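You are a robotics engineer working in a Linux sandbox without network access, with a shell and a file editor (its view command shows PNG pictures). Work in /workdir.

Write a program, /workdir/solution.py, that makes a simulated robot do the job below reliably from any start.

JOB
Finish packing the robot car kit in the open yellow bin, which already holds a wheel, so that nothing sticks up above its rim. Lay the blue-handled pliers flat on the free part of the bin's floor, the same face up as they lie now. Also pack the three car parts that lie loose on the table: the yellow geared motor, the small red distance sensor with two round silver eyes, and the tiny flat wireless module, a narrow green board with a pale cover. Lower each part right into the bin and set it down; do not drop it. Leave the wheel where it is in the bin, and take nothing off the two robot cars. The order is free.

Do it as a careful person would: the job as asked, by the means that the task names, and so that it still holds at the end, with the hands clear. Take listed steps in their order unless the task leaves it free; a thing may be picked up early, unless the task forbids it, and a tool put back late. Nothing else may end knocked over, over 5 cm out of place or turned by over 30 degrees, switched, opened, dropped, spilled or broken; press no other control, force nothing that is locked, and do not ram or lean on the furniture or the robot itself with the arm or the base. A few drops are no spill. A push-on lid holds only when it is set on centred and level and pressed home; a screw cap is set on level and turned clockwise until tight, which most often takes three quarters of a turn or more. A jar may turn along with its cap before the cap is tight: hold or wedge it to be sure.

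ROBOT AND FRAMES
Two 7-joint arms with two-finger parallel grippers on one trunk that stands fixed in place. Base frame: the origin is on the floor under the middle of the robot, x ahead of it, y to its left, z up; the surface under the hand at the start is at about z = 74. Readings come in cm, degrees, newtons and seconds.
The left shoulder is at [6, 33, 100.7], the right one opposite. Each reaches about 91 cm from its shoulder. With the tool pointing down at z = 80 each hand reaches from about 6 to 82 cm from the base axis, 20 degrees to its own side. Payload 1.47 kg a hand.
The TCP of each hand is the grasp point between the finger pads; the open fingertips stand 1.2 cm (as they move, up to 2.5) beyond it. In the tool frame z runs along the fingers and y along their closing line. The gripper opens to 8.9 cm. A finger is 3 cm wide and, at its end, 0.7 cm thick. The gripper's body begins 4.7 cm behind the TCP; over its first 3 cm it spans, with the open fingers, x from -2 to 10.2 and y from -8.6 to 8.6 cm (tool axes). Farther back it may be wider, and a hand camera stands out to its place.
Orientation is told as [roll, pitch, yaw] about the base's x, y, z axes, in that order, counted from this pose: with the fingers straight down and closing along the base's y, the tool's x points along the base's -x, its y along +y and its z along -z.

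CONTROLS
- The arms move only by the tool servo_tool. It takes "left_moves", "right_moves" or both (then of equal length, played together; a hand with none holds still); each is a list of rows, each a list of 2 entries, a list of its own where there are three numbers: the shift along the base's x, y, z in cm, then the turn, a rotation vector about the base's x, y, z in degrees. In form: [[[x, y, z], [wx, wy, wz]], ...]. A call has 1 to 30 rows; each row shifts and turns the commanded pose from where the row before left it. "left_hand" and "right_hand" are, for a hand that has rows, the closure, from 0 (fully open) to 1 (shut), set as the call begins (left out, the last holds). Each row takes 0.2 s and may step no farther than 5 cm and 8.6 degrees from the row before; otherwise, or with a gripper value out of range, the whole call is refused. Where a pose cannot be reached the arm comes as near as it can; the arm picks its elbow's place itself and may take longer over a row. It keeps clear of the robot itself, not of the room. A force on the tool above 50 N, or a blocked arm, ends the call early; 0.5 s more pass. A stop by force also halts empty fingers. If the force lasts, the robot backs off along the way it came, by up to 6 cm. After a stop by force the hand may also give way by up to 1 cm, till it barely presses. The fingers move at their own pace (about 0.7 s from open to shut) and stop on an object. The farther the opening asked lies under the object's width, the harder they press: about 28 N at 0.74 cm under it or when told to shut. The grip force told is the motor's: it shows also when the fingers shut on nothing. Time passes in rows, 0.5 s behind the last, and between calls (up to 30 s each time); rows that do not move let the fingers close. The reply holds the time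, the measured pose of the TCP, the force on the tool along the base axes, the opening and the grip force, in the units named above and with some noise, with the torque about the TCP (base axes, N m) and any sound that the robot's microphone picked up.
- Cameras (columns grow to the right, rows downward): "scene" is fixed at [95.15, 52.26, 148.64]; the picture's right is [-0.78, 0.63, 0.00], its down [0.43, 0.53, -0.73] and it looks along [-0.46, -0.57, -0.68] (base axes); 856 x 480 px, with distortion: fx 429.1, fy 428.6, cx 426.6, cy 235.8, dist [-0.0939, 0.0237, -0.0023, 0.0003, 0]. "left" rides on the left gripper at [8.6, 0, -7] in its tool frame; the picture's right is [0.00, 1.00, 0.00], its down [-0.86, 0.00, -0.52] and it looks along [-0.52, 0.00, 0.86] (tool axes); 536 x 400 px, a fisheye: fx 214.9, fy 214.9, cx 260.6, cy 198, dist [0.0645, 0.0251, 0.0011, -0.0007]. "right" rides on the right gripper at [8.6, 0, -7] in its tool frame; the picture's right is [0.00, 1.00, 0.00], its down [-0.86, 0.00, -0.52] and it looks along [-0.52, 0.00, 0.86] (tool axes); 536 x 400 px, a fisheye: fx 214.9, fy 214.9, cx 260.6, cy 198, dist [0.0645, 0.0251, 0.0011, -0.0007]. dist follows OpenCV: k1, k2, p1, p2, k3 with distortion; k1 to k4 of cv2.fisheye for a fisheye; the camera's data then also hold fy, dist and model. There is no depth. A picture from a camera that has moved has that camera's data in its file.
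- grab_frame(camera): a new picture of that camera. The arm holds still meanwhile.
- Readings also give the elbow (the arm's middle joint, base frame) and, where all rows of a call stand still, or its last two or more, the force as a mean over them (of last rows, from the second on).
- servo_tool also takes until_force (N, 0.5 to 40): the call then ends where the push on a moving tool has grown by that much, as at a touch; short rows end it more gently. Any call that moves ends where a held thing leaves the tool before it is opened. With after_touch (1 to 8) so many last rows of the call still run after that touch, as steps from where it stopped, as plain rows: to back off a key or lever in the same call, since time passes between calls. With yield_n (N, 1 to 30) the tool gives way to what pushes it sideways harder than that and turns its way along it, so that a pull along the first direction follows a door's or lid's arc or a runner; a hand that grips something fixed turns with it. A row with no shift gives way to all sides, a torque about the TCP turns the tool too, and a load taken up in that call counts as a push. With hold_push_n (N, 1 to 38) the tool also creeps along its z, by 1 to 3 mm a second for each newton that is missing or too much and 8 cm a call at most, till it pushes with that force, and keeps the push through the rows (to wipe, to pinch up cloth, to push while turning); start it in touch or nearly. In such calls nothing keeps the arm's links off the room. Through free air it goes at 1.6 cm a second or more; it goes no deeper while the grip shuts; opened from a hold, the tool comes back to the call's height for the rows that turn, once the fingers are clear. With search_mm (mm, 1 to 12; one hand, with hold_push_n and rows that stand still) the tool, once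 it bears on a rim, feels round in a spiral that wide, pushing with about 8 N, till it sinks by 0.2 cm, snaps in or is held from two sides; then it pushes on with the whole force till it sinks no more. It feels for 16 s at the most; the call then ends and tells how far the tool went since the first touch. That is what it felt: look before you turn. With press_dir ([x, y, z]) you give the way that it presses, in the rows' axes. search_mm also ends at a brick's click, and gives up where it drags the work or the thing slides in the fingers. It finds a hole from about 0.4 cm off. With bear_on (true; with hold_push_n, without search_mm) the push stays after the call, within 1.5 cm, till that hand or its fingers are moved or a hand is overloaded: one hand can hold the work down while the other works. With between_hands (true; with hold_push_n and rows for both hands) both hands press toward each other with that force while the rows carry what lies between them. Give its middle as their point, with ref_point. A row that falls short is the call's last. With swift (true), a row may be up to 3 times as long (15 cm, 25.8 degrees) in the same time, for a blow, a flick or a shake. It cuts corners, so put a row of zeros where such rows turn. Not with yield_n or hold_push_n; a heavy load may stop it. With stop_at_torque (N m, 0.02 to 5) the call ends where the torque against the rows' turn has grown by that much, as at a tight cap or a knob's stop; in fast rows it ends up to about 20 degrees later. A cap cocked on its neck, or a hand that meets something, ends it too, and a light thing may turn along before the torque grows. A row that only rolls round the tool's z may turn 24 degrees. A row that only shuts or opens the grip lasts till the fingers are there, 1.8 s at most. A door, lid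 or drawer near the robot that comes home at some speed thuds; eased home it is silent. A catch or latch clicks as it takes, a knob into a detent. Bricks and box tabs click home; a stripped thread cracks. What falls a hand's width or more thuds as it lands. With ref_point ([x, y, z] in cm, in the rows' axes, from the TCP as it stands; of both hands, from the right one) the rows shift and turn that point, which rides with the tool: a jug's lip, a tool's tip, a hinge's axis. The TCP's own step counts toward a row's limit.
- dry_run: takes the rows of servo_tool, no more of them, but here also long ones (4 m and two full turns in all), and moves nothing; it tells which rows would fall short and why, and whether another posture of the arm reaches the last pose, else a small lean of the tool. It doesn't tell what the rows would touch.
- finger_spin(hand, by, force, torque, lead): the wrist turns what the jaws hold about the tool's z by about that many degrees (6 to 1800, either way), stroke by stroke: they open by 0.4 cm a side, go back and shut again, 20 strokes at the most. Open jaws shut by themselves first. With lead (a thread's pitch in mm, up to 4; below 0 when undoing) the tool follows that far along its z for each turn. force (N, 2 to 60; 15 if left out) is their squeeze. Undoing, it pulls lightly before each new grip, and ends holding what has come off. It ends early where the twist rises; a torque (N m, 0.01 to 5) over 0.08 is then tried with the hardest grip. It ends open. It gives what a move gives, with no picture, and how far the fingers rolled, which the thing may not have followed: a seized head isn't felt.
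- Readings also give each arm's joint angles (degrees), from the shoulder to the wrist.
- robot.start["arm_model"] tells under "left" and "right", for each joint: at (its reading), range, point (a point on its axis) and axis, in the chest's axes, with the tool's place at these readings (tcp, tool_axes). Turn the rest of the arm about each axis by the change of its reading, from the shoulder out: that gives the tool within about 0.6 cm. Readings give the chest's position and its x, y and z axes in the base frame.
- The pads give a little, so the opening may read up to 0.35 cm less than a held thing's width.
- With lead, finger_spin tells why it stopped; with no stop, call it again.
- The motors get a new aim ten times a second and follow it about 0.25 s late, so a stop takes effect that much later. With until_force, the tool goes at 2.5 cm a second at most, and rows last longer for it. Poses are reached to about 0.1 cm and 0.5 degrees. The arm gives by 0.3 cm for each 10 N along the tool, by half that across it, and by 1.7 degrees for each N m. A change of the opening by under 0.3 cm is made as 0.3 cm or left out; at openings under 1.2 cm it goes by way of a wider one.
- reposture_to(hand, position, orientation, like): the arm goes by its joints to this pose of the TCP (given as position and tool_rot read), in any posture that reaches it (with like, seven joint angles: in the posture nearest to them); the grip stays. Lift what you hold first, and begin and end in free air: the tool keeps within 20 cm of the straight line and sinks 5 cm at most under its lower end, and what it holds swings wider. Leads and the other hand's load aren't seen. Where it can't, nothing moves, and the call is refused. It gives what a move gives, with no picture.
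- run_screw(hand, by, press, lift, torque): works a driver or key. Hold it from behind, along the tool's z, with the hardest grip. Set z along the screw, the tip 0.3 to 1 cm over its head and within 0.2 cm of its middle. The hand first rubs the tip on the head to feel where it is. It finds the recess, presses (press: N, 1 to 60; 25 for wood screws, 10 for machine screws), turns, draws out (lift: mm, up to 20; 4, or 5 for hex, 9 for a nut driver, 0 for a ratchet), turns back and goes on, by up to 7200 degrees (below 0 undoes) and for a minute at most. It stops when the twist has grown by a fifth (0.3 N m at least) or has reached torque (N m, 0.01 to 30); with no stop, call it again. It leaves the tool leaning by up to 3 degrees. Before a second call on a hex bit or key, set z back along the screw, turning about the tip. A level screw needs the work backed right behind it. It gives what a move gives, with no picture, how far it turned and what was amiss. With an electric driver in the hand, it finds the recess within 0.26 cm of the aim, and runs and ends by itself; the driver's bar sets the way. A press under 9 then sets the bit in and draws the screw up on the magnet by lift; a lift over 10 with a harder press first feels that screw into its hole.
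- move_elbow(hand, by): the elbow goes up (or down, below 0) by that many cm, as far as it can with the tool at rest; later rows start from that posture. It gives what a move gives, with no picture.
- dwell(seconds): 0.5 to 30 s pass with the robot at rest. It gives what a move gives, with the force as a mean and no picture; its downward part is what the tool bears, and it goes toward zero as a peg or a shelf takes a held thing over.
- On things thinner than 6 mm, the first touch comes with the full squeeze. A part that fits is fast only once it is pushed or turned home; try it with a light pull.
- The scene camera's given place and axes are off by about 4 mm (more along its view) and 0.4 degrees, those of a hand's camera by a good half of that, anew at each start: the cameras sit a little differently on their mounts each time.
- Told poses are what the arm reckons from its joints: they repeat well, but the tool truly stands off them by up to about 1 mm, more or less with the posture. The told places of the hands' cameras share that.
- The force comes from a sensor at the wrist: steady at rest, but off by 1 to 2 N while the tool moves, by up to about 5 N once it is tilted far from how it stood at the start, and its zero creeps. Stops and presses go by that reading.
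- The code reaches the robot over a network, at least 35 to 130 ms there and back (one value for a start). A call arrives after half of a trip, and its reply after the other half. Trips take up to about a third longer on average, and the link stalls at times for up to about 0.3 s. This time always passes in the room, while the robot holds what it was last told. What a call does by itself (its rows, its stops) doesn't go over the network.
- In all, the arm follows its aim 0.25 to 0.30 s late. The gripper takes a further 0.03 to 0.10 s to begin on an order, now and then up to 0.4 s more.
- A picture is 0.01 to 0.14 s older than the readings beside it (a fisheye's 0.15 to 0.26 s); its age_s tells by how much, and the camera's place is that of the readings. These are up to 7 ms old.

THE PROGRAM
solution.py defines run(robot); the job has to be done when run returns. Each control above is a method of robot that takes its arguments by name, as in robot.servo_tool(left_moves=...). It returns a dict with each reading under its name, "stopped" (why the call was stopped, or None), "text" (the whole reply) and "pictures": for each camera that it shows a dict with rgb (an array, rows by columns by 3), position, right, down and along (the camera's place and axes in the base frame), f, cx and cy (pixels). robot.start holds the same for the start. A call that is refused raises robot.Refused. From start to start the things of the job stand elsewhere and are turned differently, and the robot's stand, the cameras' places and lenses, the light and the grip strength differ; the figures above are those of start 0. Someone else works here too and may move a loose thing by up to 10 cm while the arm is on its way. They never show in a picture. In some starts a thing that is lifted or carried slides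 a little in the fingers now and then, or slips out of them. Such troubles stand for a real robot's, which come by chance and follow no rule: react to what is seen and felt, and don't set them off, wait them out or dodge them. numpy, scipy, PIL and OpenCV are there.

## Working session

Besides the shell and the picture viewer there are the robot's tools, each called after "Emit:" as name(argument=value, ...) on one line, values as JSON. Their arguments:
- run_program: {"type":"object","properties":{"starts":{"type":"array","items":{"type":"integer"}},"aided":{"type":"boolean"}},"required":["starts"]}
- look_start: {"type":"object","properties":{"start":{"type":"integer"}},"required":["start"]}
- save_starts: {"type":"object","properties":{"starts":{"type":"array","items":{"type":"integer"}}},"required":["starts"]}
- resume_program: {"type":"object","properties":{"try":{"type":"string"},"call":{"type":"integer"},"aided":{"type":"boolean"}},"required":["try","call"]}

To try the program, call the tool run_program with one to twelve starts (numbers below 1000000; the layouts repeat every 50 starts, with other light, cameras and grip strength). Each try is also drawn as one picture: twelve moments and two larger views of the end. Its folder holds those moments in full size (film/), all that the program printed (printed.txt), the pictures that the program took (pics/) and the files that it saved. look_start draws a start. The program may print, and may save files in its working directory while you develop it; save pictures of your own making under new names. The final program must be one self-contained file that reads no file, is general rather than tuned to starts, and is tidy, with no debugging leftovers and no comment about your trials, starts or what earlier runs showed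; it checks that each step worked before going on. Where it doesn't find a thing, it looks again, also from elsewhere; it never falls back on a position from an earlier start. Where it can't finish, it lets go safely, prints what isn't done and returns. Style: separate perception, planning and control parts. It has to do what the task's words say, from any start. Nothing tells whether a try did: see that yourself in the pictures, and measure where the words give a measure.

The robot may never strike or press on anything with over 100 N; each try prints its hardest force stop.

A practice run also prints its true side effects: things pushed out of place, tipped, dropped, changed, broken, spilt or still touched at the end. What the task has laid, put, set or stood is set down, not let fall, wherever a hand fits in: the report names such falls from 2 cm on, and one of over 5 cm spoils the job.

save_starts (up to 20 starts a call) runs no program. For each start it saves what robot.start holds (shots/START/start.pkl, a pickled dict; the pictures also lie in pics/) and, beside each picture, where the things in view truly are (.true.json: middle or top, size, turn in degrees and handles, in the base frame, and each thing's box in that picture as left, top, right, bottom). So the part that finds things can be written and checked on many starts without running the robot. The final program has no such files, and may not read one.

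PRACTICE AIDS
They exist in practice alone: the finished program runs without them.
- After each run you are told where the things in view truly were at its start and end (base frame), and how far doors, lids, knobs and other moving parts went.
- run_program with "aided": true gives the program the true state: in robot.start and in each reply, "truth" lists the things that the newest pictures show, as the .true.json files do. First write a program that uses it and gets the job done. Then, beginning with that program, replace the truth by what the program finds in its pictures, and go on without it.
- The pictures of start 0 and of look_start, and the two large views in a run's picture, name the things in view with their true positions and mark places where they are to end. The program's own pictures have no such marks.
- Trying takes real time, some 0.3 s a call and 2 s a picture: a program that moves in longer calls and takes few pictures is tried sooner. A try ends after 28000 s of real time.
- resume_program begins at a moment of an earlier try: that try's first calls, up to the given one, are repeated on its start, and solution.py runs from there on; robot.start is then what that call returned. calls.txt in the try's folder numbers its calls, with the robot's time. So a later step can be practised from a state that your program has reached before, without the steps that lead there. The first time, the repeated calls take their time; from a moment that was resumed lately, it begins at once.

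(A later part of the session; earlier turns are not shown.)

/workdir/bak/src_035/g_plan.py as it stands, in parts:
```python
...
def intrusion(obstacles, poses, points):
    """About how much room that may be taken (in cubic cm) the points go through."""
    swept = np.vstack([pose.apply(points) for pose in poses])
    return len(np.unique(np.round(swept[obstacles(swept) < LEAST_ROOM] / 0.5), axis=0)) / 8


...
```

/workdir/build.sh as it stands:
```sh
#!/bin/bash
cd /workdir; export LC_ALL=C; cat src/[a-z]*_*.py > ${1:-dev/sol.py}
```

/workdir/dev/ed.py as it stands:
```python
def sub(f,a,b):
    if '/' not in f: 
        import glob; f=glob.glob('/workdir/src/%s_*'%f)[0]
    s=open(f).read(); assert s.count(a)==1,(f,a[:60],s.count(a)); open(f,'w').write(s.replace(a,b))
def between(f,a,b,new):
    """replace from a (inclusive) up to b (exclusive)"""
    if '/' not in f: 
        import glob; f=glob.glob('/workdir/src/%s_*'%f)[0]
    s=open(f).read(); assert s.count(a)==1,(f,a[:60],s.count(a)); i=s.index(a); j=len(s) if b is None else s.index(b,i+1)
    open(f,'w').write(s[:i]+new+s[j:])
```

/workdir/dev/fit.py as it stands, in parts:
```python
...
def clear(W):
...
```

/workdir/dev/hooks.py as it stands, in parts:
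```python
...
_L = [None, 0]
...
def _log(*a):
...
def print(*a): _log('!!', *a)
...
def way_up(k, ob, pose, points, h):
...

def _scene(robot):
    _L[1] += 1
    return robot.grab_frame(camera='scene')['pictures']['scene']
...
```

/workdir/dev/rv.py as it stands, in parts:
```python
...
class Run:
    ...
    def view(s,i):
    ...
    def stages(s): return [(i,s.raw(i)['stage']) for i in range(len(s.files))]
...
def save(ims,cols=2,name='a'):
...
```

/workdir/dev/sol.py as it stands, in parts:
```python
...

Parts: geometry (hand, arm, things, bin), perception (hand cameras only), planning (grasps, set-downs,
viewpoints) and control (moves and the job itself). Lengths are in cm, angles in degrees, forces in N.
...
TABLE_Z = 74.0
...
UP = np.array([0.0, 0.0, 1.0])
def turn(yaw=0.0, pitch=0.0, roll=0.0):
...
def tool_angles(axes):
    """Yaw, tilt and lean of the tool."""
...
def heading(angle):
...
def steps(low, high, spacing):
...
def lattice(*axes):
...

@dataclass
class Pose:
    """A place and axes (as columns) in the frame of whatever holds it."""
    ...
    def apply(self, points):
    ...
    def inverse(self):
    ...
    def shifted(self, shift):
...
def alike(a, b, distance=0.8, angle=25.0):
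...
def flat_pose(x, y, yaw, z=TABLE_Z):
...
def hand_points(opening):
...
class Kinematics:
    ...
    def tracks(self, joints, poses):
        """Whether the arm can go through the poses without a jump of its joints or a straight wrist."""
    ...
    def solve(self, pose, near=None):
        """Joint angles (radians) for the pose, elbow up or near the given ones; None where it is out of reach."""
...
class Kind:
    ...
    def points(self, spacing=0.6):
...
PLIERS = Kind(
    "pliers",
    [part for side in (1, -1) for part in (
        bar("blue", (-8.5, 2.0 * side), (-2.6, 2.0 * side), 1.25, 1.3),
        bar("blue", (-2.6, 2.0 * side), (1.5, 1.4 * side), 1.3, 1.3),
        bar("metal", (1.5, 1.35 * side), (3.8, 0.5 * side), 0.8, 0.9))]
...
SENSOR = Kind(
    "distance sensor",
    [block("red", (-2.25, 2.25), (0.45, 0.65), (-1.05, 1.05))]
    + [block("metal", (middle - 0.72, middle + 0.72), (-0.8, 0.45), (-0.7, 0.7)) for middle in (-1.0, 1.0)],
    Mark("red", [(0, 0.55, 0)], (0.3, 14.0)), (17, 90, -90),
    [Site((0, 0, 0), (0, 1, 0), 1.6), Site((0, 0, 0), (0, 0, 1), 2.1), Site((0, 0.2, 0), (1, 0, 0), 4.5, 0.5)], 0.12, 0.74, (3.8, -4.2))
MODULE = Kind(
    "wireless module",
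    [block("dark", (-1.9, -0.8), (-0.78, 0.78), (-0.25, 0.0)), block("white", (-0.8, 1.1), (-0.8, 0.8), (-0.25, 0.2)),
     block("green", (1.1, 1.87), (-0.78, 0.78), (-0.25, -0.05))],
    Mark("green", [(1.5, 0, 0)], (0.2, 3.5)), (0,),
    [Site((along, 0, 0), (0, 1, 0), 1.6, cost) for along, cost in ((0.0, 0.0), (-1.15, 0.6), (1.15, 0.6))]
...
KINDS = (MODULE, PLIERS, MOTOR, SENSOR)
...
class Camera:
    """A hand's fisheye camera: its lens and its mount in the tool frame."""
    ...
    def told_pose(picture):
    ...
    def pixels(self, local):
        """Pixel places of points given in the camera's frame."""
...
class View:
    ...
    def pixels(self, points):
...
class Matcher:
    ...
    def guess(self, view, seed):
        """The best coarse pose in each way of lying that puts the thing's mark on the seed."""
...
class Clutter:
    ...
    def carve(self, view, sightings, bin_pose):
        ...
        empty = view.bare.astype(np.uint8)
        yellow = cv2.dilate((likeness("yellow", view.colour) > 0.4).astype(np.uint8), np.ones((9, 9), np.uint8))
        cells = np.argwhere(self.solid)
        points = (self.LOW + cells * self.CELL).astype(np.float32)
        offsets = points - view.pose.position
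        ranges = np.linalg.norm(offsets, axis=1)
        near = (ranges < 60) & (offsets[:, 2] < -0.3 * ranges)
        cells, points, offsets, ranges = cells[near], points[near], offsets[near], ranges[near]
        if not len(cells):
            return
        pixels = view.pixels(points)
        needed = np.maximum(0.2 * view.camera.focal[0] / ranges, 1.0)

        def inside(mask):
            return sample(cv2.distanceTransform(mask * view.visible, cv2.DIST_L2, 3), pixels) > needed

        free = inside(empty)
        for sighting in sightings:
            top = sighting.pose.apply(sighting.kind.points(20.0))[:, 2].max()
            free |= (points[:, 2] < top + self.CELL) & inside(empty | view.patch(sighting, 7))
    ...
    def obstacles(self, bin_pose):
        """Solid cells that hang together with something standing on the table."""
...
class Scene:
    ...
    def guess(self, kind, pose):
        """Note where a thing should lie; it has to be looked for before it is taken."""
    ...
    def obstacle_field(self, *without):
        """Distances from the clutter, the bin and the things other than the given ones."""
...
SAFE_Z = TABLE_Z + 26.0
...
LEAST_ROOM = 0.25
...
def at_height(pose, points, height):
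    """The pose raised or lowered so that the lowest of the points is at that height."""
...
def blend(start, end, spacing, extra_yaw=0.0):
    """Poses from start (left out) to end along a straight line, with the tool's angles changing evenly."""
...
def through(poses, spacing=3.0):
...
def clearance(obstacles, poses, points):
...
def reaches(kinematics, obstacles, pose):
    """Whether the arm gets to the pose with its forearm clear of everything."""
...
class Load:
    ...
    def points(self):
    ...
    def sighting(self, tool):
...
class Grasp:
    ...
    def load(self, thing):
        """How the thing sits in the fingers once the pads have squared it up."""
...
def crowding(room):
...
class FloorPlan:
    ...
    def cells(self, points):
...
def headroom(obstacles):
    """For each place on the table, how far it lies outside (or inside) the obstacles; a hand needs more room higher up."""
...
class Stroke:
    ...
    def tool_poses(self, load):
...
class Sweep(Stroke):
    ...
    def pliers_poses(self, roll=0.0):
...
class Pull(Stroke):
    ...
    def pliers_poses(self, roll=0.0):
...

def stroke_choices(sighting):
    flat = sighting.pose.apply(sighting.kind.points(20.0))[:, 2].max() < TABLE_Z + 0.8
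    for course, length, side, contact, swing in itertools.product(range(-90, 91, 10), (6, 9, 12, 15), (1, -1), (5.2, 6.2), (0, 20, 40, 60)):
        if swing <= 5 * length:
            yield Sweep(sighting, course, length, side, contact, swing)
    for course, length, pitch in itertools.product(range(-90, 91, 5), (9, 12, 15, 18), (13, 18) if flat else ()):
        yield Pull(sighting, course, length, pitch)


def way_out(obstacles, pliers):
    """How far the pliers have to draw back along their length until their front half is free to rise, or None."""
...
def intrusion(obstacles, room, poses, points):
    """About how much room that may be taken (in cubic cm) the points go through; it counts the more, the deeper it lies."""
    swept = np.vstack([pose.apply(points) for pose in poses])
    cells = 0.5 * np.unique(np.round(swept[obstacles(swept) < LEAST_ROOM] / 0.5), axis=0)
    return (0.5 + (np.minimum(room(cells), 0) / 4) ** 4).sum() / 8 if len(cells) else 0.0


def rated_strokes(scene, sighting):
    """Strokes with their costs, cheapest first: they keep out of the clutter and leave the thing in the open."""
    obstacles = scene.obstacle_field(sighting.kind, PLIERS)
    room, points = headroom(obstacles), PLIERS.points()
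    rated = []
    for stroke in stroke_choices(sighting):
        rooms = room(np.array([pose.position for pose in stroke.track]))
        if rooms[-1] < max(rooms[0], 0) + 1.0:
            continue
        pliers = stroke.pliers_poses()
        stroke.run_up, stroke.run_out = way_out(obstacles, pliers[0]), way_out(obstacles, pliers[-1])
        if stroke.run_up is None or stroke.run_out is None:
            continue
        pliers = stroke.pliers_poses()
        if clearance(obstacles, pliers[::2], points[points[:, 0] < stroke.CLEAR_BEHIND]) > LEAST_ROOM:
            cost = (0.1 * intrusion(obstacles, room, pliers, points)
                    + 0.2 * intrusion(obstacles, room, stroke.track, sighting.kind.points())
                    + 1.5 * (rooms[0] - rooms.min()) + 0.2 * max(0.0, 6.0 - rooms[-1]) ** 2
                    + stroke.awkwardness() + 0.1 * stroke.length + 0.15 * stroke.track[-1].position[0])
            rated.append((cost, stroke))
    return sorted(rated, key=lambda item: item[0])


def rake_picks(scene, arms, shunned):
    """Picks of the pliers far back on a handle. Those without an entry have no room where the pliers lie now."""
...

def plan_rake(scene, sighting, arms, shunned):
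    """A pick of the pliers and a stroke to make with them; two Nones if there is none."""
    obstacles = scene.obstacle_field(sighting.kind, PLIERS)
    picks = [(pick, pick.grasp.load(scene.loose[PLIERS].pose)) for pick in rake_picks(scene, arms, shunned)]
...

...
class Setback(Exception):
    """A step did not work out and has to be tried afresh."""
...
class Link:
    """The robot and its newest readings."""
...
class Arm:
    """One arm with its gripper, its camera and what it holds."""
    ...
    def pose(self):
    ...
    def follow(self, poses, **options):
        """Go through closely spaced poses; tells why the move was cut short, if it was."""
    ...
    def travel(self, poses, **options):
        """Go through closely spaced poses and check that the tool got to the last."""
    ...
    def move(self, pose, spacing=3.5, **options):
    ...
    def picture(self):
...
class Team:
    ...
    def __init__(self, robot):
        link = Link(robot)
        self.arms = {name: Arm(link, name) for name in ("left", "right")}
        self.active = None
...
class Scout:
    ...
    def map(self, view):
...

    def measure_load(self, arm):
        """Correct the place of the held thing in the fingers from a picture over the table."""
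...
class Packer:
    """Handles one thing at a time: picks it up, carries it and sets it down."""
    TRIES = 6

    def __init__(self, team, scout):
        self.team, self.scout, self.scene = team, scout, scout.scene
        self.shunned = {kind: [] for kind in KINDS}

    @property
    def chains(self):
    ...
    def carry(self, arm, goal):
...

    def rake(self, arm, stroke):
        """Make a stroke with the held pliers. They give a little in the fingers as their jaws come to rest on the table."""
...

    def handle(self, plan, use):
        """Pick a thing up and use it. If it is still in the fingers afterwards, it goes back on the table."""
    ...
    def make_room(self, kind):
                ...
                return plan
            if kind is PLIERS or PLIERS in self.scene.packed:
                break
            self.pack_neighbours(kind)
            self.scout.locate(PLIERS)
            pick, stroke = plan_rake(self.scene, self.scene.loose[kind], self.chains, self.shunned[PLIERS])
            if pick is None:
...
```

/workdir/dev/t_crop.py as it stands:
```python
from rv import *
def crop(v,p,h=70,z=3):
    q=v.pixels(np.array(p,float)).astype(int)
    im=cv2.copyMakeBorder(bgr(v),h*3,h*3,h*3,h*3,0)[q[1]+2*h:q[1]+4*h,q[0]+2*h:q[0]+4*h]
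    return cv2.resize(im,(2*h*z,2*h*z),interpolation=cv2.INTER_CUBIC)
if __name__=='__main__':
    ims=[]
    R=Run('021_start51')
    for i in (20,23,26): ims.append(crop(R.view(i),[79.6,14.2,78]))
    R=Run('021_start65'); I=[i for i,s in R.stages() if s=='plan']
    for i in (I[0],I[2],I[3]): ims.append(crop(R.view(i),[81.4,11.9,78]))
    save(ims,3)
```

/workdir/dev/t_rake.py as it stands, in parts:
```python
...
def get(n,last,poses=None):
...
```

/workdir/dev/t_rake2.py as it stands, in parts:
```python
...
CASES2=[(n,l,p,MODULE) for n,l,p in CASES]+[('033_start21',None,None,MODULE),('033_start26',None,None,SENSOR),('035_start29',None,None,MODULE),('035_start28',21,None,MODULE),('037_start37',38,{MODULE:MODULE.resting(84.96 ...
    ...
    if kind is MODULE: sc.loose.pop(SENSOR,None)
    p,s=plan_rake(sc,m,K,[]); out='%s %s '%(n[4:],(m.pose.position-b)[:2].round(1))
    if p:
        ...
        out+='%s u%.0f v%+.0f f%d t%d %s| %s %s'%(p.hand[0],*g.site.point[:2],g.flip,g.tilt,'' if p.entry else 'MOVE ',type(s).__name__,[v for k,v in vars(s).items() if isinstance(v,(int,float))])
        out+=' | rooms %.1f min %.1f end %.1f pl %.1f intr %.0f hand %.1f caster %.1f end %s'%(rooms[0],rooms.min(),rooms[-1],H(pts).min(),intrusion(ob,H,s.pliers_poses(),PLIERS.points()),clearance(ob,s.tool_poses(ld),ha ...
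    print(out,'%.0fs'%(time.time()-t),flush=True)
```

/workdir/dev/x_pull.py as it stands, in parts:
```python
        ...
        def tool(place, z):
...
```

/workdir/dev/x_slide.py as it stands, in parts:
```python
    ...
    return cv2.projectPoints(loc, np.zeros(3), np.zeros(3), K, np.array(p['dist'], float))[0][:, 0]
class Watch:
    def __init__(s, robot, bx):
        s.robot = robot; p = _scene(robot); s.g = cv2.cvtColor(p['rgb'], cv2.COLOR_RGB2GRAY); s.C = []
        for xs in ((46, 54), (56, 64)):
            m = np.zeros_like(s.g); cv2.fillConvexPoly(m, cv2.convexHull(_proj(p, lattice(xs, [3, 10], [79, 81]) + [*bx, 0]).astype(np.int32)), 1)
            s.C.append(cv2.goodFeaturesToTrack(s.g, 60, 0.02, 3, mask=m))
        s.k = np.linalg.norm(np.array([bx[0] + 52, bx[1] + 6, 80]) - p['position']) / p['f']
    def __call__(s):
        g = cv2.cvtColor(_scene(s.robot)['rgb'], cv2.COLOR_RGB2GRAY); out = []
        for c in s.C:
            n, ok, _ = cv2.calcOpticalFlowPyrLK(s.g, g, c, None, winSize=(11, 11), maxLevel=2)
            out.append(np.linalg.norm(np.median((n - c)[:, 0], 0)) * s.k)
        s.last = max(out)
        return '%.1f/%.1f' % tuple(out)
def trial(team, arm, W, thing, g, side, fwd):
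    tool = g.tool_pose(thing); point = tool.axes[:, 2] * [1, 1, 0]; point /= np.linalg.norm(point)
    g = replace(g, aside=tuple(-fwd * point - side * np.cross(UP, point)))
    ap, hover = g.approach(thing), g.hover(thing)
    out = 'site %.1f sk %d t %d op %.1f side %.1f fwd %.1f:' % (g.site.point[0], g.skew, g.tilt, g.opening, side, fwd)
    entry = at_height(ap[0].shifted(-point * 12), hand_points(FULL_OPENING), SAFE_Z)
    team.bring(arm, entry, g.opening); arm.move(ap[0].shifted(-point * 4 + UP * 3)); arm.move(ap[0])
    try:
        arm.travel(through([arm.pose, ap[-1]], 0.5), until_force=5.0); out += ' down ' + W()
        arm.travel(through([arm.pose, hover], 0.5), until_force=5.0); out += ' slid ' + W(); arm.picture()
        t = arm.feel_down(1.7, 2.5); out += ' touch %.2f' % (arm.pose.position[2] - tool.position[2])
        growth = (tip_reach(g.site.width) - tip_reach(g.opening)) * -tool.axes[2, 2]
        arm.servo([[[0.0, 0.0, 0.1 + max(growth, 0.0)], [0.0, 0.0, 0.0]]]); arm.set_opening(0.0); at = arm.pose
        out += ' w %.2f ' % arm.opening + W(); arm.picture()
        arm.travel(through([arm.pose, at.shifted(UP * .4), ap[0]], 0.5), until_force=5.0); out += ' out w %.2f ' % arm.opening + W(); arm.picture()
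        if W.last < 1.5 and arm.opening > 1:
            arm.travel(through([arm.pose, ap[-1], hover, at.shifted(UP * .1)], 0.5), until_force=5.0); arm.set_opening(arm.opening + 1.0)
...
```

```bash
cd /workdir; cd dev; cat > t44.py <<'E'
from rv import *
from t_crop import crop
ims=[]
for n,I,p in (('044_start201',None,[79.7,14.2,76]),('044_start128',None,[81.2,13.7,76])):
    R=Run(n); S=R.stages(); held=[i for i,s in S if s=='measure_load'][0]
    c=[]
    for i,s in S:
        if 12<=i<held-1 and s in('plan','search'):
            v=R.view(i); d=np.linalg.norm(v.pose.position-p); q=v.pixels(np.array([p]))[0]
            if 60<q[0]<476 and 40<q[1]<360: c.append((d,i))
    for i in [i for d,i in sorted(c)[:2]]+[held,held+1]:
        v=R.view(i); im=crop(v,p,75,2); cv2.putText(im,'%d %s'%(i,v.pose.position.round()),(3,14),0,.5,(255,0,255),1); ims.append(im)
save(ims,4)
E
python t44.py
```

```text
Traceback (most recent call last):
  File "/workdir/dev/t44.py", line 12, in <module>
    v=R.view(i); im=crop(v,p,75,2); cv2.putText(im,'%d %s'%(i,v.pose.position.round()),(3,14),0,.5,(255,0,255),1); ims.append(im)
                    ~~~~^^^^^^^^^^
  File "/workdir/dev/t_crop.py", line 5, in crop
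    return cv2.resize(im,(2*h*z,2*h*z),interpolation=cv2.INTER_CUBIC)
           ~~~~~~~~~~^^^^^^^^^^^^^^^^^^^^^^^^^^^^^^^^^^^^^^^^^^^^^^^^
cv2.error: OpenCV(4.12.0) /io/opencv/modules/imgproc/src/resize.cpp:4208: error: (-215:Assertion failed) !ssize.empty() in function 'resize'
```

View /workdir/pics/a.png

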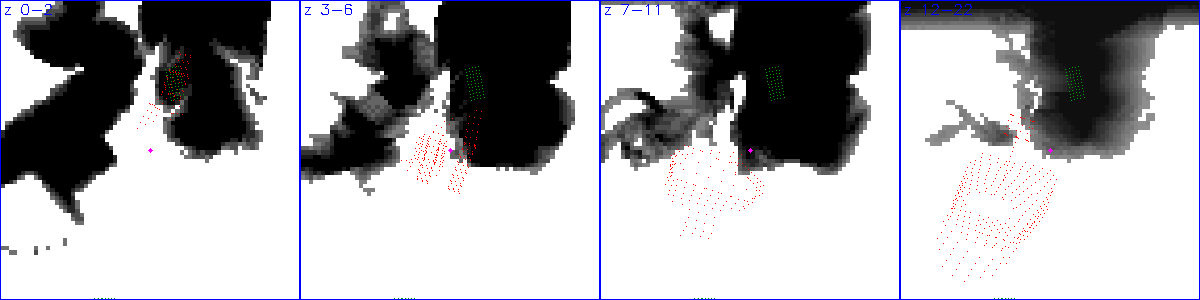

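```bash
cd /workdir/dev; sed -i 's/for i in \[i for d,i in sorted(c)\[:2\]\]+\[held,held+1\]:/for i in [i for d,i in sorted(c)[:3]]+[held]:/' t44.py; python t44.py
```

```text
(no output)
```

View /workdir/pics/a.png

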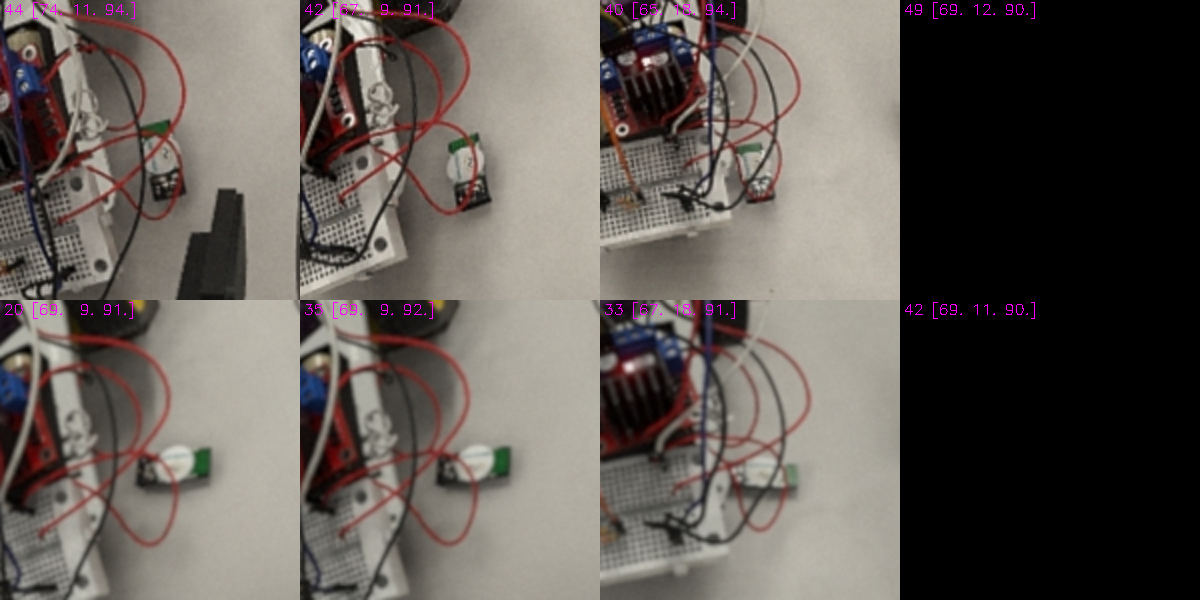

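```bash
cd /workdir/dev; cat > t_rake3.py <<'E'
from t_rake2 import *
def prof(ob,H,poses,pts):
    sw=np.vstack([p.apply(pts) for p in poses]); c=0.5*np.unique(np.round(sw[ob(sw)<LEAST_ROOM]/0.5),axis=0)
    if not len(c): return np.zeros(6,int)
    return (np.histogram(c[:,2]-74,[-1,.75,1.25,1.75,2.25,3.25,9])[0]/8).round().astype(int)
KNOWN={'start1':[('S',30,15,-1,6.2,60),('P',-5,18,18),('P',-5,18,13)],'start51':[('S',30,15,-1,6.2,60),('P',-5,18,18),('P',-5,18,13)],'start101':[('S',30,15,-1,6.2,60),('P',-5,18,18),('P',-5,18,13)],
 'start15':[('S',20,15,-1,6.2,60),('P',15,15,18),('P',15,15,13)],'start65':[('S',20,15,-1,6.2,60),('P',15,15,18),('P',15,15,13)],'start7':[('S',20,15,-1,6.2,60),('P',60,18,18),('P',60,18,13)],
 'start21':[('S',-10,15,1,6.2,60),('P',-20,18,18),('P',-20,18,13)],'start28':[('S',20,15,-1,6.2,60),('P',-5,18,18),('P',20,15,18),('P',20,15,13)],'start29':[('S',-30,15,1,5.2,60),('P',-40,15,18)],'start37':[('P',-20,15,18),('P',-20,15,13),('P',-25,15,13)]}
for n,last,poses,kind in CASES2:
    k=n[4:]
    if k not in KNOWN: continue
    sc=get(n,last,poses); m=sc.loose[kind]; sc.loose.pop(SENSOR,None); ob=sc.obstacle_field(kind,PLIERS); H=headroom(ob); out=k
    for a in KNOWN[k]:
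        s=(Sweep if a[0]=='S' else Pull)(m,*a[1:]); pl=s.pliers_poses(); s.run_up,s.run_out=way_out(ob,pl[0]) or 12,way_out(ob,pl[-1]) or 6
        out+=' | %s%d/%d %s'%(a[0],a[1],a[3],prof(ob,H,s.pliers_poses(),PLIERS.points()))
    print(out)
E
python t_rake3.py
```

```text
start1 | S30/-1 [4 9 5 0 0 0] | P-5/18 [ 0  5  8  9 16  8] | P-5/13 [ 0  7  9  9 15  1]
start51 | S30/-1 [4 9 6 0 0 0] | P-5/18 [ 0  6  8  9 15  6] | P-5/13 [ 0  7  8  9 14  1]
start15 | S20/-1 [6 8 5 0 0 0] | P15/18 [0 2 4 3 4 0] | P15/13 [0 3 4 3 3 0]
start65 | S20/-1 [6 8 6 0 0 0] | P15/18 [0 2 4 3 4 0] | P15/13 [0 3 4 3 4 0]
start101 | S30/-1 [4 8 5 0 0 0] | P-5/18 [ 0  5  8  8 17  7] | P-5/13 [ 0  7  8  9 15  1]
start7 | S20/-1 [10 10  5  0  0  0] | P60/18 [1 4 5 6 7 0] | P60/13 [2 5 6 6 6 0]
start21 | S-10/1 [4 5 6 4 2 0] | P-20/18 [0 0 0 2 6 8] | P-20/13 [0 0 2 2 6 3]
start29 | S-30/1 [0 0 0 0 0 0] | P-40/18 [0 0 0 0 0 0]
start28 | S20/-1 [12 12  8  0  0  0] | P-5/18 [ 2  5  8  8 16  8] | P20/18 [ 0  4  7  7 12  2] | P20/13 [ 0  6  7  8 11  0]
start37 | P-20/18 [ 0  6 10 13 26 22] | P-20/13 [ 0  8 13 14 25  7] | P-25/13 [ 0  8 11 13 22  5]
```

```bash
cd /workdir; cat src/c_view.py; ls runs/044_start201/pics | grep scene; cat runs/044_start201/pics/$(ls runs/044_start201/pics | grep scene | grep json | head -1)
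```

```text
# ======================================================================================================
# Perception
# ======================================================================================================

def sample(image, pixels):
    """Bilinear values of an image at any array of pixel places."""
    flat = np.ascontiguousarray(pixels, np.float32).reshape(-1, 2)
    count = len(flat)
    grid = np.zeros((-(-count // 1024) * 1024, 2), np.float32)
    grid[:count] = flat
    values = cv2.remap(image, grid.reshape(-1, 1024, 2), None, cv2.INTER_LINEAR, borderMode=cv2.BORDER_CONSTANT)
    return values.reshape((-1,) + image.shape[2:])[:count].reshape(pixels.shape[:-1] + image.shape[2:])


def disc(radius):
    return (np.hypot(*np.mgrid[-radius:radius + 1, -radius:radius + 1]) < radius + 0.5).astype(np.uint8)


class Camera:
    """A hand's fisheye camera: its lens and its mount in the tool frame."""

    def __init__(self, picture, tool):
        self.focal = np.array([picture["f"], picture["fy"]])
        self.centre = np.array([picture["cx"], picture["cy"]])
        self.lens = np.array(picture["dist"], float)
        self.mount = tool.inverse() @ self.told_pose(picture)
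        height, width = picture["rgb"].shape[:2]
        self.size = (height, width)
        across = (np.stack(np.meshgrid(np.arange(width), np.arange(height)), -1) - self.centre) / self.focal
        bent = np.linalg.norm(across, axis=-1) + 1e-9
        table = np.linspace(0, 1.6, 400)
        angle = np.interp(bent, self.bend(table), table)
        self.rays = np.dstack([across * (np.sin(angle) / bent)[..., None], np.cos(angle)])
        self.usable = (bent < 1.2) & (across[..., 1] < 0.57)

    @staticmethod
    def told_pose(picture):
        return Pose(np.array(picture["position"], float),
                    np.array([picture["right"], picture["down"], picture["along"]], float).T)

    def bend(self, angle):
        return angle * np.polyval(np.r_[self.lens[::-1], 1.0], angle * angle)

    def pixels(self, local):
        """Pixel places of points given in the camera's frame."""
        radius = np.hypot(local[..., 0], local[..., 1]) + 1e-9
        scale = self.bend(np.minimum(np.arctan2(radius, local[..., 2]), 1.6)) / radius
        return local[..., :2] * scale[..., None] * self.focal + self.centre

    def tool_pixels(self, points, offset=0.0):
        return self.pixels(self.mount.inverse().apply(points) - offset)

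    def calibrate(self, pictures):
        """Find how far the camera sits off its told place, from the outline of the open fingertips."""
        brightest = np.max([picture["rgb"] for picture in pictures], axis=0).mean(2).astype(np.float32)
        bright = cv2.GaussianBlur(np.minimum(brightest, np.percentile(brightest[self.usable], 15)), (0, 0), 0.8)
        tip, inner = tip_reach(FULL_OPENING), FULL_OPENING / 2
        edges = [([1.5, inner + 0.2, tip], [1.5, inner + 0.6, tip]),
                 ([-1.2, inner, tip - 0.1], [1.0, inner, tip - 0.1]),
                 ([-1.5, inner, tip - 2.4], [-1.5, inner, tip - 0.6])]
        points, normals = [], []
        for side, (a, b) in itertools.product((1, -1), edges):
            line = np.linspace(a, b, 8) * [1, side, 1]
            run = np.gradient(self.tool_pixels(line), axis=0)
            points.append(line)
            normals.append(side * run[:, ::-1] * [1, -1] / np.linalg.norm(run, axis=1, keepdims=True))
        points, normals = np.vstack(points), np.vstack(normals)

        def contrast(offsets, reach):
            pixels = self.tool_pixels(points, offsets[..., None, :])
            return (sample(bright, pixels + reach * normals) - sample(bright, pixels - reach * normals)).mean(-1)

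        offset = np.zeros(3)
        for span, reach in ((0.8, 2.0), (0.16, 1.2), (0.04, 1.2)):
            offsets = offset + lattice(*[np.linspace(-span, span, 17)] * 3)
            offset = offsets[np.argmax(contrast(offsets, reach))]
        self.mount = self.mount.shifted(self.mount.axes @ offset)


class View:
    """One picture with its camera's pose, its colours relative to the table's and its bare-table mask."""

    def __init__(self, camera, picture, tool, opening):
        self.camera = camera
        self.tool = tool
        self.pose = Pose(tool.apply(camera.mount.position), camera.told_pose(picture).axes)
        self.rays = (camera.rays @ self.pose.axes.T).astype(np.float32)
        self.fingers = self.covered([camera.tool_pixels(part) for part in finger_parts(opening)], 1)
        self.visible = camera.usable & ~self.fingers
        logs = np.log(cv2.GaussianBlur(picture["rgb"].astype(np.float32), (0, 0), 0.6) + 10.0)
        light = logs @ np.float32([0.3, 0.5, 0.2])
        colour = np.dstack([light, logs[..., 0] - logs[..., 1], logs[..., 2] - logs[..., 1]])
        slope = np.hypot(*np.gradient(cv2.GaussianBlur(light, (0, 0), 0.9)))
        table = self.table_pixels(colour, slope)
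        self.colour = colour - np.median(colour[table], axis=0)
        self.bare = self.bare_table(slope, table)
        self.layers = np.dstack([self.colour, self.visible * (1 + self.bare)]).astype(np.float32)

    def covered(self, outlines, margin):
        """The mask of the hulls of sets of pixel places, widened by a margin."""
        mask = np.zeros(self.camera.size, np.uint8)
        for outline in outlines:
            cv2.fillConvexPoly(mask, cv2.convexHull(outline.round().astype(np.int32)), 1)
        return cv2.dilate(mask, disc(margin)) > 0

    def patch(self, sighting, margin):
        return self.covered([self.pixels(sighting.pose.apply(sighting.kind.points(20.0)))], margin)

    def table_pixels(self, colour, slope):
        """The bright, smooth and nearly grey pixels below the horizon: mostly the table's top."""
        grey = self.visible & (self.rays[..., 2] < -0.3) & (np.abs(colour[..., 1:]).max(2) < 0.3)
        if grey.sum() < 500:
            return self.visible
        lit = grey & (colour[..., 0] > np.percentile(colour[grey][:, 0], 90) - 0.35)
        return lit & (slope <= np.percentile(slope[lit], 80))

    def bare_table(self, slope, table):
        """Large grey regions without edges or lines; soft shadows count as table."""
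        light = self.colour[..., 0]
        tint = np.abs(cv2.GaussianBlur(self.colour, (0, 0), 1.2)[..., 1:]).max(2)
        detail = np.abs(cv2.GaussianBlur(light, (0, 0), 0.8) - cv2.GaussianBlur(light, (0, 0), 1.6))
        smooth = detail < max(0.008, 5.0 * np.median(detail[table])) * (1 - np.minimum(light, 0))
        plain = self.visible & smooth & (slope < 0.045) & (tint < 0.08) & (light > -1.2)
        plain = cv2.morphologyEx(plain.astype(np.uint8), cv2.MORPH_OPEN, np.ones((3, 3), np.uint8))
        count, labels, stats, _ = cv2.connectedComponentsWithStats(plain, connectivity=4)
        area = stats[:, cv2.CC_STAT_AREA]
        level = np.bincount(labels.ravel(), light.ravel(), count) / np.maximum(area, 1)
        keep = (area > 500) & (level > -0.6)
        keep[0] = False
        return keep[labels]

    def evenly_lit(self):
        """The layers with each pixel's light taken against that of its neighbourhood."""
        light = self.colour[..., 0]
        ground = cv2.medianBlur(np.clip(200 + 60 * light, 0, 255).astype(np.uint8), 31).astype(np.float32)
        return np.dstack([1.3 * (light - (cv2.GaussianBlur(ground, (0, 0), 2) - 200) / 60), self.layers[..., 1:]])

    def pixels(self, points):
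        return self.camera.pixels((points - self.pose.position) @ self.pose.axes)

    def ground(self, mask, height=0.0):
        """Where the rays of the masked pixels meet the level that high above the table."""
        rays = self.rays[mask]
        length = (TABLE_Z + height - self.pose.position[2]) / np.minimum(rays[:, 2], -1e-3)
        return self.pose.position + rays * length[:, None]

000_scene.json
000_scene.png
245_scene.json
245_scene.png
258_scene.json
258_scene.png
{"position": [87.61, -47.96, 151.37], "right": [0.8568, 0.5157, 0.0], "down": [0.3202, -0.532, -0.7839], "along": [-0.4043, 0.6716, -0.6209], "f": 587.9, "cx": 426.6, "cy": 235.8, "fy": 587.3, "dist": [-0.0939, 0.0237, -0.0023, 0.0003, 0], "model": "radial", "age_s": 0.09}
```

```bash
cd /workdir/dev; python - <<'E'
from ed import *
sub('f','''@dataclass
class Scene:''','''class Watch:
    """Tells from pictures of the fixed camera how far the bulk of the clutter near a place has been pushed."""

    def __init__(self, picture, scene, place):
        level = scene.clutter.obstacles(scene.bin_pose)[:, :, 10]
        columns = lattice(*scene.clutter.axes[:2], [scene.clutter.axes[2][10]])
        bulk = columns[(ndimage.distance_transform_edt(level).ravel() > 4) & (np.linalg.norm(columns - place, axis=1) < 14)]
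        camera = Camera.told_pose(picture).inverse()
        self.scale = camera.apply(place)[2] / picture["f"]
        self.grey = cv2.cvtColor(picture["rgb"], cv2.COLOR_RGB2GRAY)
        mask = np.zeros_like(self.grey)
        if len(bulk):
            lens = np.array([[picture["f"], 0, picture["cx"]], [0, picture["fy"], picture["cy"]], [0, 0, 1]])
            for pixel in cv2.projectPoints(camera.apply(bulk), np.zeros(3), np.zeros(3), lens, np.array(picture["dist"], float))[0]:
                cv2.circle(mask, pixel[0].round().astype(int).tolist(), 2, 1, -1)
        self.corners = cv2.goodFeaturesToTrack(self.grey, 100, 0.02, 3, mask=mask)

    def shift(self, picture):
        """The median shift of the corners that can be followed there and back; zero if too few can."""
        if self.corners is None:
            return 0.0
        grey = cv2.cvtColor(picture["rgb"], cv2.COLOR_RGB2GRAY)
        there = cv2.calcOpticalFlowPyrLK(self.grey, grey, self.corners, None, winSize=(11, 11), maxLevel=2)[0]
        back = cv2.calcOpticalFlowPyrLK(grey, self.grey, there, None, winSize=(11, 11), maxLevel=2)[0]
        shifts = np.linalg.norm(there - self.corners, axis=-1)[np.linalg.norm(back - self.corners, axis=-1) < 1.0]
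        return float(np.median(shifts)) * self.scale if len(shifts) >= 8 else 0.0


@dataclass
class Scene:''')
E
cd ..; ./build.sh; cd dev; cat > t_watch.py <<'E'
from t_rake2 import *
import json,re
LAY={1:'024_start1',15:'024_start15',7:'020_start7',21:'033_start21',26:'033_start26',29:'035_start29',28:'035_start28',37:'037_start37'}
ims=[]
for d in sorted(glob.glob('/workdir/runs/04[4-9]*')+glob.glob('/workdir/runs/03[0-6]*')):
    F=sorted(glob.glob(d+'/pics/*_scene.png'))[1:]; lay=int(d.split('start')[1])%50
    if len(F)<2 or lay not in LAY: continue
    sc=get(LAY[lay],None); kind=SENSOR if lay==26 else MODULE
    def pic(f): return dict(json.load(open(f[:-3]+'json')),rgb=np.ascontiguousarray(cv2.imread(f)[...,::-1]))
    p=pic(F[0]); w=Watch(p,sc,sc.loose[kind].pose.position)
    print(d[-12:],None if w.corners is None else len(w.corners),'%.2f'%w.scale,['%.1f'%w.shift(pic(f)) for f in F[1:]],re.findall('car moved (\S+)',open(d+'/log.txt').read()))
    if w.corners is not None and len(ims)<12 and '04' in d:
        im=cv2.imread(F[1]); c=w.corners[:,0]
        for q in c: cv2.circle(im,tuple(q.round().astype(int).tolist()),1,(255,0,255),-1)
        q=c.mean(0).astype(int); ims.append(cv2.copyMakeBorder(im,200,200,200,200,0)[q[1]+100:q[1]+300,q[0]+100:q[0]+300])
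save(ims,6)
E
python t_watch.py 2>&1 | grep -v Warn
```

```text
  print(d[-12:],None if w.corners is None else len(w.corners),'%.2f'%w.scale,['%.1f'%w.shift(pic(f)) for f in F[1:]],re.findall('car moved (\S+)',open(d+'/log.txt').read()))
030_start107 66 0.21 ['0.0'] ['0.0/0.0']
030_start115 100 0.18 ['2.8'] ['7.0/1.3']
031_start115 100 0.18 ['0.0'] ['28.6/9.0']
032_start101 100 0.17 ['0.0'] ['0.0/0.0']
032_start115 100 0.18 ['0.0'] ['0.0/0.0']
/033_start21 100 0.19 ['0.0'] ['0.0/0.0']
/033_start26 36 0.18 ['0.0'] ['0.0/0.0']
/035_start29 99 0.18 ['0.0'] []
036_start151 100 0.17 ['0.0'] ['0.0/0.0']
036_start157 86 0.19 ['0.0'] ['0.0/0.0']
036_start165 100 0.19 ['0.0'] ['0.0/0.0']
/036_start71 69 0.20 ['1.3'] ['1.7/1.8']
/036_start78 100 0.17 ['0.0'] ['0.0/0.0']
/036_start79 95 0.15 ['0.0'] ['0.0/0.0']
044_start128 100 0.15 ['1.8'] ['1.8/2.1']
044_start137 100 0.20 ['1.0'] ['1.1/0.9']
044_start201 99 0.16 ['3.7'] ['3.7/1.3']
044_start207 89 0.19 ['0.0'] ['0.0/0.0']
044_start215 100 0.16 ['0.0'] ['0.0/0.0']
/044_start87 100 0.16 ['0.8'] ['1.1/0.6']
```

View /workdir/pics/a.png

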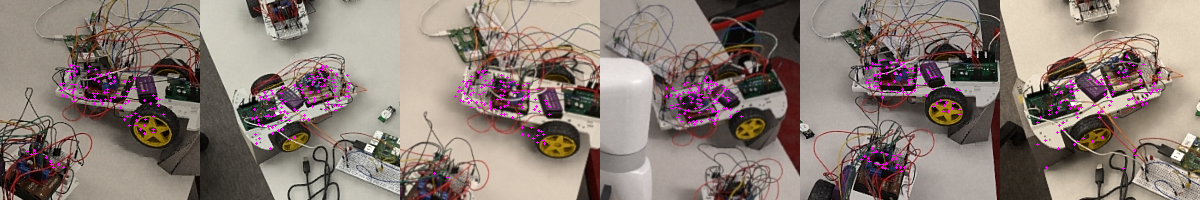

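```bash
cd /workdir/dev; python - <<'E'
from ed import *
between('g','@dataclass\nclass Stroke:','def stroke_choices(','''@dataclass
class Stroke:
    """A move of the pliers' jaws that rakes a thing out from under the clutter's edge.

    The jaws go in along their length on a course, from `run_up` before the thing, and at the end draw back by `run_out`.
    Each kind of stroke gives the thing's `track` and the pliers' two `legs`: going in, where they may push something, and leaving.
    """
    thing: Sighting
    course: float
    length: int
    run_up: float = field(default=0.0, init=False)
    run_out: float = field(default=0.0, init=False)

    def pliers_poses(self):
        return sum(self.legs(0.0), [])

    def tool_legs(self, load):
        return [[pose @ load.held.inverse() for pose in leg] for leg in self.legs(self.ROLL * load.site.free_side[1])]

    def same_way(self, other):
        return type(self) is type(other) and abs(self.course - other.course) < 20 and alike(self.thing.pose, other.thing.pose, 2.5, 181.0)


@dataclass
class Sweep(Stroke):
    """The jaws go in beside the thing and push it across, swinging like a wiper. They meet it at `contact` ahead of the pliers' middle."""
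    side: int
    contact: float
    swing: float

    GAP = 1.55
    PITCH = 8.0
    ROLL = 8.0
    CLEAR_BEHIND = -3.0

    @functools.cached_property
    def frames(self):
        """Level frames on the table under the jaws while they go across, a centimetre apart."""
        pose, across = self.thing.pose, self.side * heading(self.course + 90)
        beside = (pose.apply(self.thing.kind.points(20.0)) @ across).max() - pose.position @ across + self.GAP
        frames = [flat_pose(*(pose.position + beside * across)[:2], self.course)]
        for course in self.course - self.side * self.swing * np.linspace(0, 1, self.length + 1)[1:]:
            frames.append(Pose(frames[-1].position + heading(course - 90 * self.side), turn(course)))
        return frames

    @functools.cached_property
    def track(self):
        return [frame @ self.frames[0].inverse() @ self.thing.pose for frame in self.frames]

    def legs(self, roll):
        first, last = self.frames[0], self.frames[-1]
        aside = last.shifted(self.side * last.axes[:, 1])
        going = [first.shifted(-back * first.axes[:, 0]) for back in steps(self.run_up, 0, 1.0)[:-1]] + self.frames
        leaving = [aside.shifted(-back * last.axes[:, 0]) for back in steps(0, self.run_out, 1.5)]
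        axes = turn(0, self.PITCH, roll)
        offset = at_height(Pose(-self.contact * axes[:, 0], axes), PLIERS.points(20.0), 0.0)
        return [[frame @ offset for frame in frames] for frames in (going, leaving)]

    def awkwardness(self):
        return 2.0 * (self.contact - 5.2) + 0.01 * self.swing


@dataclass
class Pull(Stroke):
    """The jaws go in over a flat thing and dip behind it; their sloping underside then draws it back by its far edge."""
    pitch: float

    NOD = 6.0
    NOD_POINT = np.array([-4.5, 0.0, 0.0])
    ROLL = 14.0
    CLEAR_BEHIND = -5.0

    @functools.cached_property
    def track(self):
        return [self.thing.pose.shifted(-back * heading(self.course)) for back in range(self.length + 1)]

    def legs(self, roll):
        def drawn_back(pose, distances):
            return [pose.shifted(-distance * along) for distance in distances]

        thing, along = self.thing.pose, heading(self.course)
        offsets = self.thing.kind.points(0.3) @ thing.axes.T @ turn(self.course)
        behind = offsets[np.abs(offsets[:, 1]) < 0.6, 0].max() + 0.4 + 0.3 / np.tan(np.radians(self.pitch))
        corners, axes = PLIERS.points(20.0), turn(self.course, self.pitch, roll)
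        dipped = at_height(Pose(thing.position + behind * along - corners[:, 0].max() * axes[:, 0], axes), corners, TABLE_Z)
        axes = turn(self.course, self.pitch - self.NOD, roll)
        raised = Pose(dipped.apply(self.NOD_POINT) - axes @ self.NOD_POINT, axes)
        return [drawn_back(dipped, [self.run_up]) + drawn_back(raised, steps(self.run_up, 0, 1.0)),
                drawn_back(dipped, range(self.length + 1)) + drawn_back(raised, self.length + steps(0, self.run_out, 1.5))]

    def awkwardness(self):
        return 0.1 * (18 - self.pitch)


''')
sub('g','''    """About how much room that may be taken (in cubic cm) the points go through; it counts the more, the deeper it lies."""''','''    """About how much room that may be taken (in cubic cm) the points go through.

    It counts the more, the deeper it lies in the clutter, and the higher: close to the table it is mostly mere shade.
    """''')
sub('g','''    return (0.5 + (np.minimum(room(cells), 0) / 4) ** 4).sum() / 8 if len(cells) else 0.0''','''    if not len(cells):
        return 0.0
    weights = 0.5 + (np.minimum(room(cells), 0) / 4) ** 4 + 3.0 * np.clip(cells[:, 2] - TABLE_Z - 1.5, 0, 1)
    return weights.sum() / 8''')
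sub('g','''def rated_strokes(scene, sighting):''','''def rated_strokes(scene, sighting, tried):''')
sub('g','''+ stroke.awkwardness() + 0.1 * stroke.length + 0.15 * stroke.track[-1].position[0])''','''+ stroke.awkwardness() + 0.1 * stroke.length + 0.15 * stroke.track[-1].position[0]
                    + 8.0 * sum(map(stroke.same_way, tried)))''')
between('g','def plan_rake(',None,'''def plan_rake(scene, sighting, arms, shunned, tried):
    """A pick of the pliers and a stroke to make with them, or two Nones. As a last resort the hand may graze the clutter's fringe."""
    obstacles = scene.obstacle_field(sighting.kind, PLIERS)
    picks = [(pick, pick.grasp.load(scene.loose[PLIERS].pose)) for pick in rake_picks(scene, arms, shunned)]
    best, least, depths = (None, None), np.inf, headroom(obstacles)
    for (stroke_cost, stroke), (pick, load) in itertools.product(rated_strokes(scene, sighting, tried), picks):
        if stroke_cost + pick.cost >= least:
            continue
        kinematics, tools, hand = arms[pick.hand], sum(stroke.tool_legs(load), []), hand_points(round(load.width, 1))
        room = clearance(obstacles, tools, hand)
        graze = intrusion(obstacles, depths, tools, hand) if room < LEAST_ROOM else 0.0
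        cost = stroke_cost + pick.cost + 2 * crowding(room) + 15 * (room < 0.7) + 0.2 * graze
        if (graze < 35 and cost < least and all(reaches(kinematics, obstacles, tool) for tool in tools[::4])
                and kinematics.tracks(kinematics.solve(tools[0]), tools)
                and all(way_up(kinematics, obstacles, tool.shifted(UP * 2), load.points, SAFE_Z) for tool in (tools[0], tools[-1]))):
            best, least = (pick, stroke), cost
    return best
''')
between('h','    def rake(self, arm, stroke):','    def handle(','''    def reach_in(self, arm, poses, place):
        """Go through poses in short steps, and back again if the clutter about the place starts to move along."""
        pushed = self.scout.watch(place)
        limit = max(self.HARMLESS_PUSH, pushed() + 0.4)
        way = [arm.pose] + through([arm.pose] + poses, 0.35)
        for index in range(1, len(way), 2):
            try:
                arm.travel(way[index:index + 2], until_force=6.0)
                if pushed() > limit:
                    raise Setback("they push the clutter along")
            except Setback:
                arm.travel(through([arm.pose] + way[index - 1::-1], 0.4))
                raise

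    def rake(self, arm, stroke):
        """Make a stroke with the held pliers. They give a little in the fingers as their jaws come to rest on the table."""
        self.carry(arm, stroke.tool_legs(arm.load)[0][0].shifted(UP * 2.5))
        self.scout.measure_load(arm)
        legs = stroke.tool_legs(arm.load)
        start = legs[0][0]
        arm.move(start.shifted(UP * 1.5))
        arm.follow(blend(arm.pose, start.shifted(-0.6 * UP), 0.15), until_force=4.0)
        lift = UP * (arm.pose.position[2] + 0.12 - start.position[2])
        going, leaving = ([tool.shifted(lift) for tool in leg] for leg in legs)
        self.strokes.append(stroke)
        self.scene.guess(stroke.thing.kind, stroke.thing.pose)
        try:
            self.reach_in(arm, going, stroke.thing.pose.position)
            self.scene.guess(stroke.thing.kind, stroke.track[-1])
            arm.travel(through([arm.pose] + leaving, 0.4), until_force=6.0)
        finally:
            arm.move(arm.pose.shifted(UP * 2.0))

''')
sub('h','''    TRIES = 6
''','''    TRIES = 6
    HARMLESS_PUSH = 1.3
''')
sub('h','''        self.shunned = {kind: [] for kind in KINDS}
''','''        self.shunned = {kind: [] for kind in KINDS}
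        self.strokes = []
''')
sub('h','''            if kind is PLIERS or PLIERS in self.scene.packed:
                break
''','''            pushed = self.scout.watch(self.scene.loose[kind].pose.position)
            if kind is PLIERS or PLIERS in self.scene.packed or pushed() > self.HARMLESS_PUSH + 1.0:
                break
''')
sub('h','self.chains, self.shunned[PLIERS])','self.chains, self.shunned[PLIERS], self.strokes)')
sub('h','''    def measure_load(self, arm):''','''    def watch(self, place):
        """A function that tells how far the clutter about a place has been pushed since the start."""
        robot = self.team.link.robot
        watch = Watch(robot.start["pictures"]["scene"], self.scene, place)
        return lambda: watch.shift(robot.grab_frame(camera="scene")["pictures"]["scene"])

    def measure_load(self, arm):''')
sub('h','''        link = Link(robot)
        self.arms = {name: Arm(link, name)''','''        self.link = Link(robot)
        self.arms = {name: Arm(self.link, name)''')
sub('a','perception (hand cameras only)','perception (camera pictures only)')
f='/workdir/dev/hooks.py'
between(f,'def _scene(robot):',None,'''_S = []
_shift = Watch.shift
def _sh(self, p):
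    r = _shift(self, p); _S.append(r); _L[1] += 1; return r
Watch.shift = _sh
_rake = Packer.rake
def _wrake(self, arm, stroke):
    s = stroke; _S.clear()
    _log('!! RAKE %s u%.0f tilt %.0f %s %s from %s to %s' % (arm.name[0], arm.load.site.point[0], tool_angles(s.tool_legs(arm.load)[0][0].axes)[1], type(s).__name__, [v for v in vars(s).values() if isinstance(v, (int, float))], s.track[0].position[:2].round(1), s.track[-1].position[:2].round(1)))
    try: return _rake(self, arm, s)
    finally:
        _log('pushes', np.round(_S, 1)); m = max(_S + [0])
        _log('!! car moved max %.1f end %.1f' % (m, self.scout.watch(s.thing.pose.position)())); arm.picture()
Packer.rake = _wrake
''')
f='/workdir/dev/t_rake2.py'
sub(f,'plan_rake(sc,m,K,[])','plan_rake(sc,m,K,[],[])'); sub(f,'s.tool_poses(ld)','sum(s.tool_legs(ld),[])')
E
cd ..; ./build.sh; cd dev; (python t_rake2.py 0 > /tmp/r0 2>&1 & python t_rake2.py 1 > /tmp/r1 2>&1; wait); cat /tmp/r0 /tmp/r1
```

```text
start1 [48.7 -0.8] l u-3 v+2 f-1 t-20 | Sweep [30, 15, -1, 6.2, 60, 6, 6] | rooms -2.2 min -2.9 end 5.1 pl -4.8 intr 16 hand 1.1 caster 2.9 end [34.5  3.2] 11s
start15 [50.4 -3. ] l u-3 v+2 f-1 t-20 | Pull [15, 15, 18, 7, 6] | rooms -1.4 min -1.4 end 5.5 pl -2.1 intr 23 hand 1.2 caster 7.2 end [35.9 -6.9] 8s
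start115 [50.3 -3. ] l u-3 v+2 f-1 t-20 | Pull [15, 15, 18, 7, 6] | rooms -1.3 min -1.3 end 5.4 pl -2.2 intr 28 hand 1.1 caster 7.3 end [35.9 -6.9] 7s
start7 [44.7  3.4] l u-3 v+2 f-1 t0 | Sweep [30, 15, -1, 6.2, 60, 7, 6] | rooms -2.5 min -2.5 end 5.5 pl -5.1 intr 26 hand 1.4 caster 2.5 end [30.5  7.3] 8s
start26 [37.  -0.3] l u-3 v+2 f1 t30 | Sweep [10, 9, -1, 5.2, 40, 8, 6] | rooms 2.1 min 2.0 end 5.1 pl -0.3 intr 0 hand 3.6 caster 10.4 end [30.2  6. ] 20s
start28 [50.  -1.3] l u-3 v+2 f-1 t-20 MOVE | Pull [20, 15, 13, 9, 6] | rooms -2.5 min -2.5 end 5.6 pl -3.3 intr 62 hand 1.0 caster 5.4 end [35.9 -6.5] 21s
start51 [48.5 -0.6] l u-3 v+2 f-1 t-20 | Sweep [30, 15, -1, 6.2, 60, 6, 6] | rooms -2.3 min -3.0 end 5.2 pl -4.9 intr 15 hand 1.4 caster 2.9 end [34.3  3.4] 11s
start65 [50.4 -3. ] l u-3 v+2 f-1 t-20 | Pull [15, 15, 18, 7, 6] | rooms -1.4 min -1.4 end 5.4 pl -2.1 intr 27 hand 1.2 caster 7.2 end [35.9 -6.9] 9s
start101 [48.6 -0.6] l u-3 v+2 f-1 t-20 | Sweep [30, 15, -1, 6.2, 60, 6, 6] | rooms -2.3 min -2.8 end 5.1 pl -4.8 intr 15 hand 1.3 caster 2.9 end [34.3  3.3] 11s
start21 [50.8 -4.7] l u-3 v-2 f1 t30 | Pull [-10, 18, 13, 9, 6] | rooms 0.9 min 0.8 end 6.3 pl -0.8 intr 12 hand 1.1 caster 7.3 end [33.  -1.5] 19s
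start29 [47.5 -9.1] l u-3 v-2 f-1 t-30 | Pull [-40, 15, 18, 6, 6] | rooms 0.3 min 0.3 end 4.2 pl -3.1 intr 0 hand 3.0 caster 9.4 end [36.   0.5] 27s
start37 [54.1  8.7] l u-6 v+2 f1 t48 | Pull [-20, 18, 13, 16, 6] | rooms -4.2 min -4.2 end 3.8 pl -7.7 intr 278 hand 0.0 caster 2.8 end [37.2 14.9] 12s
```

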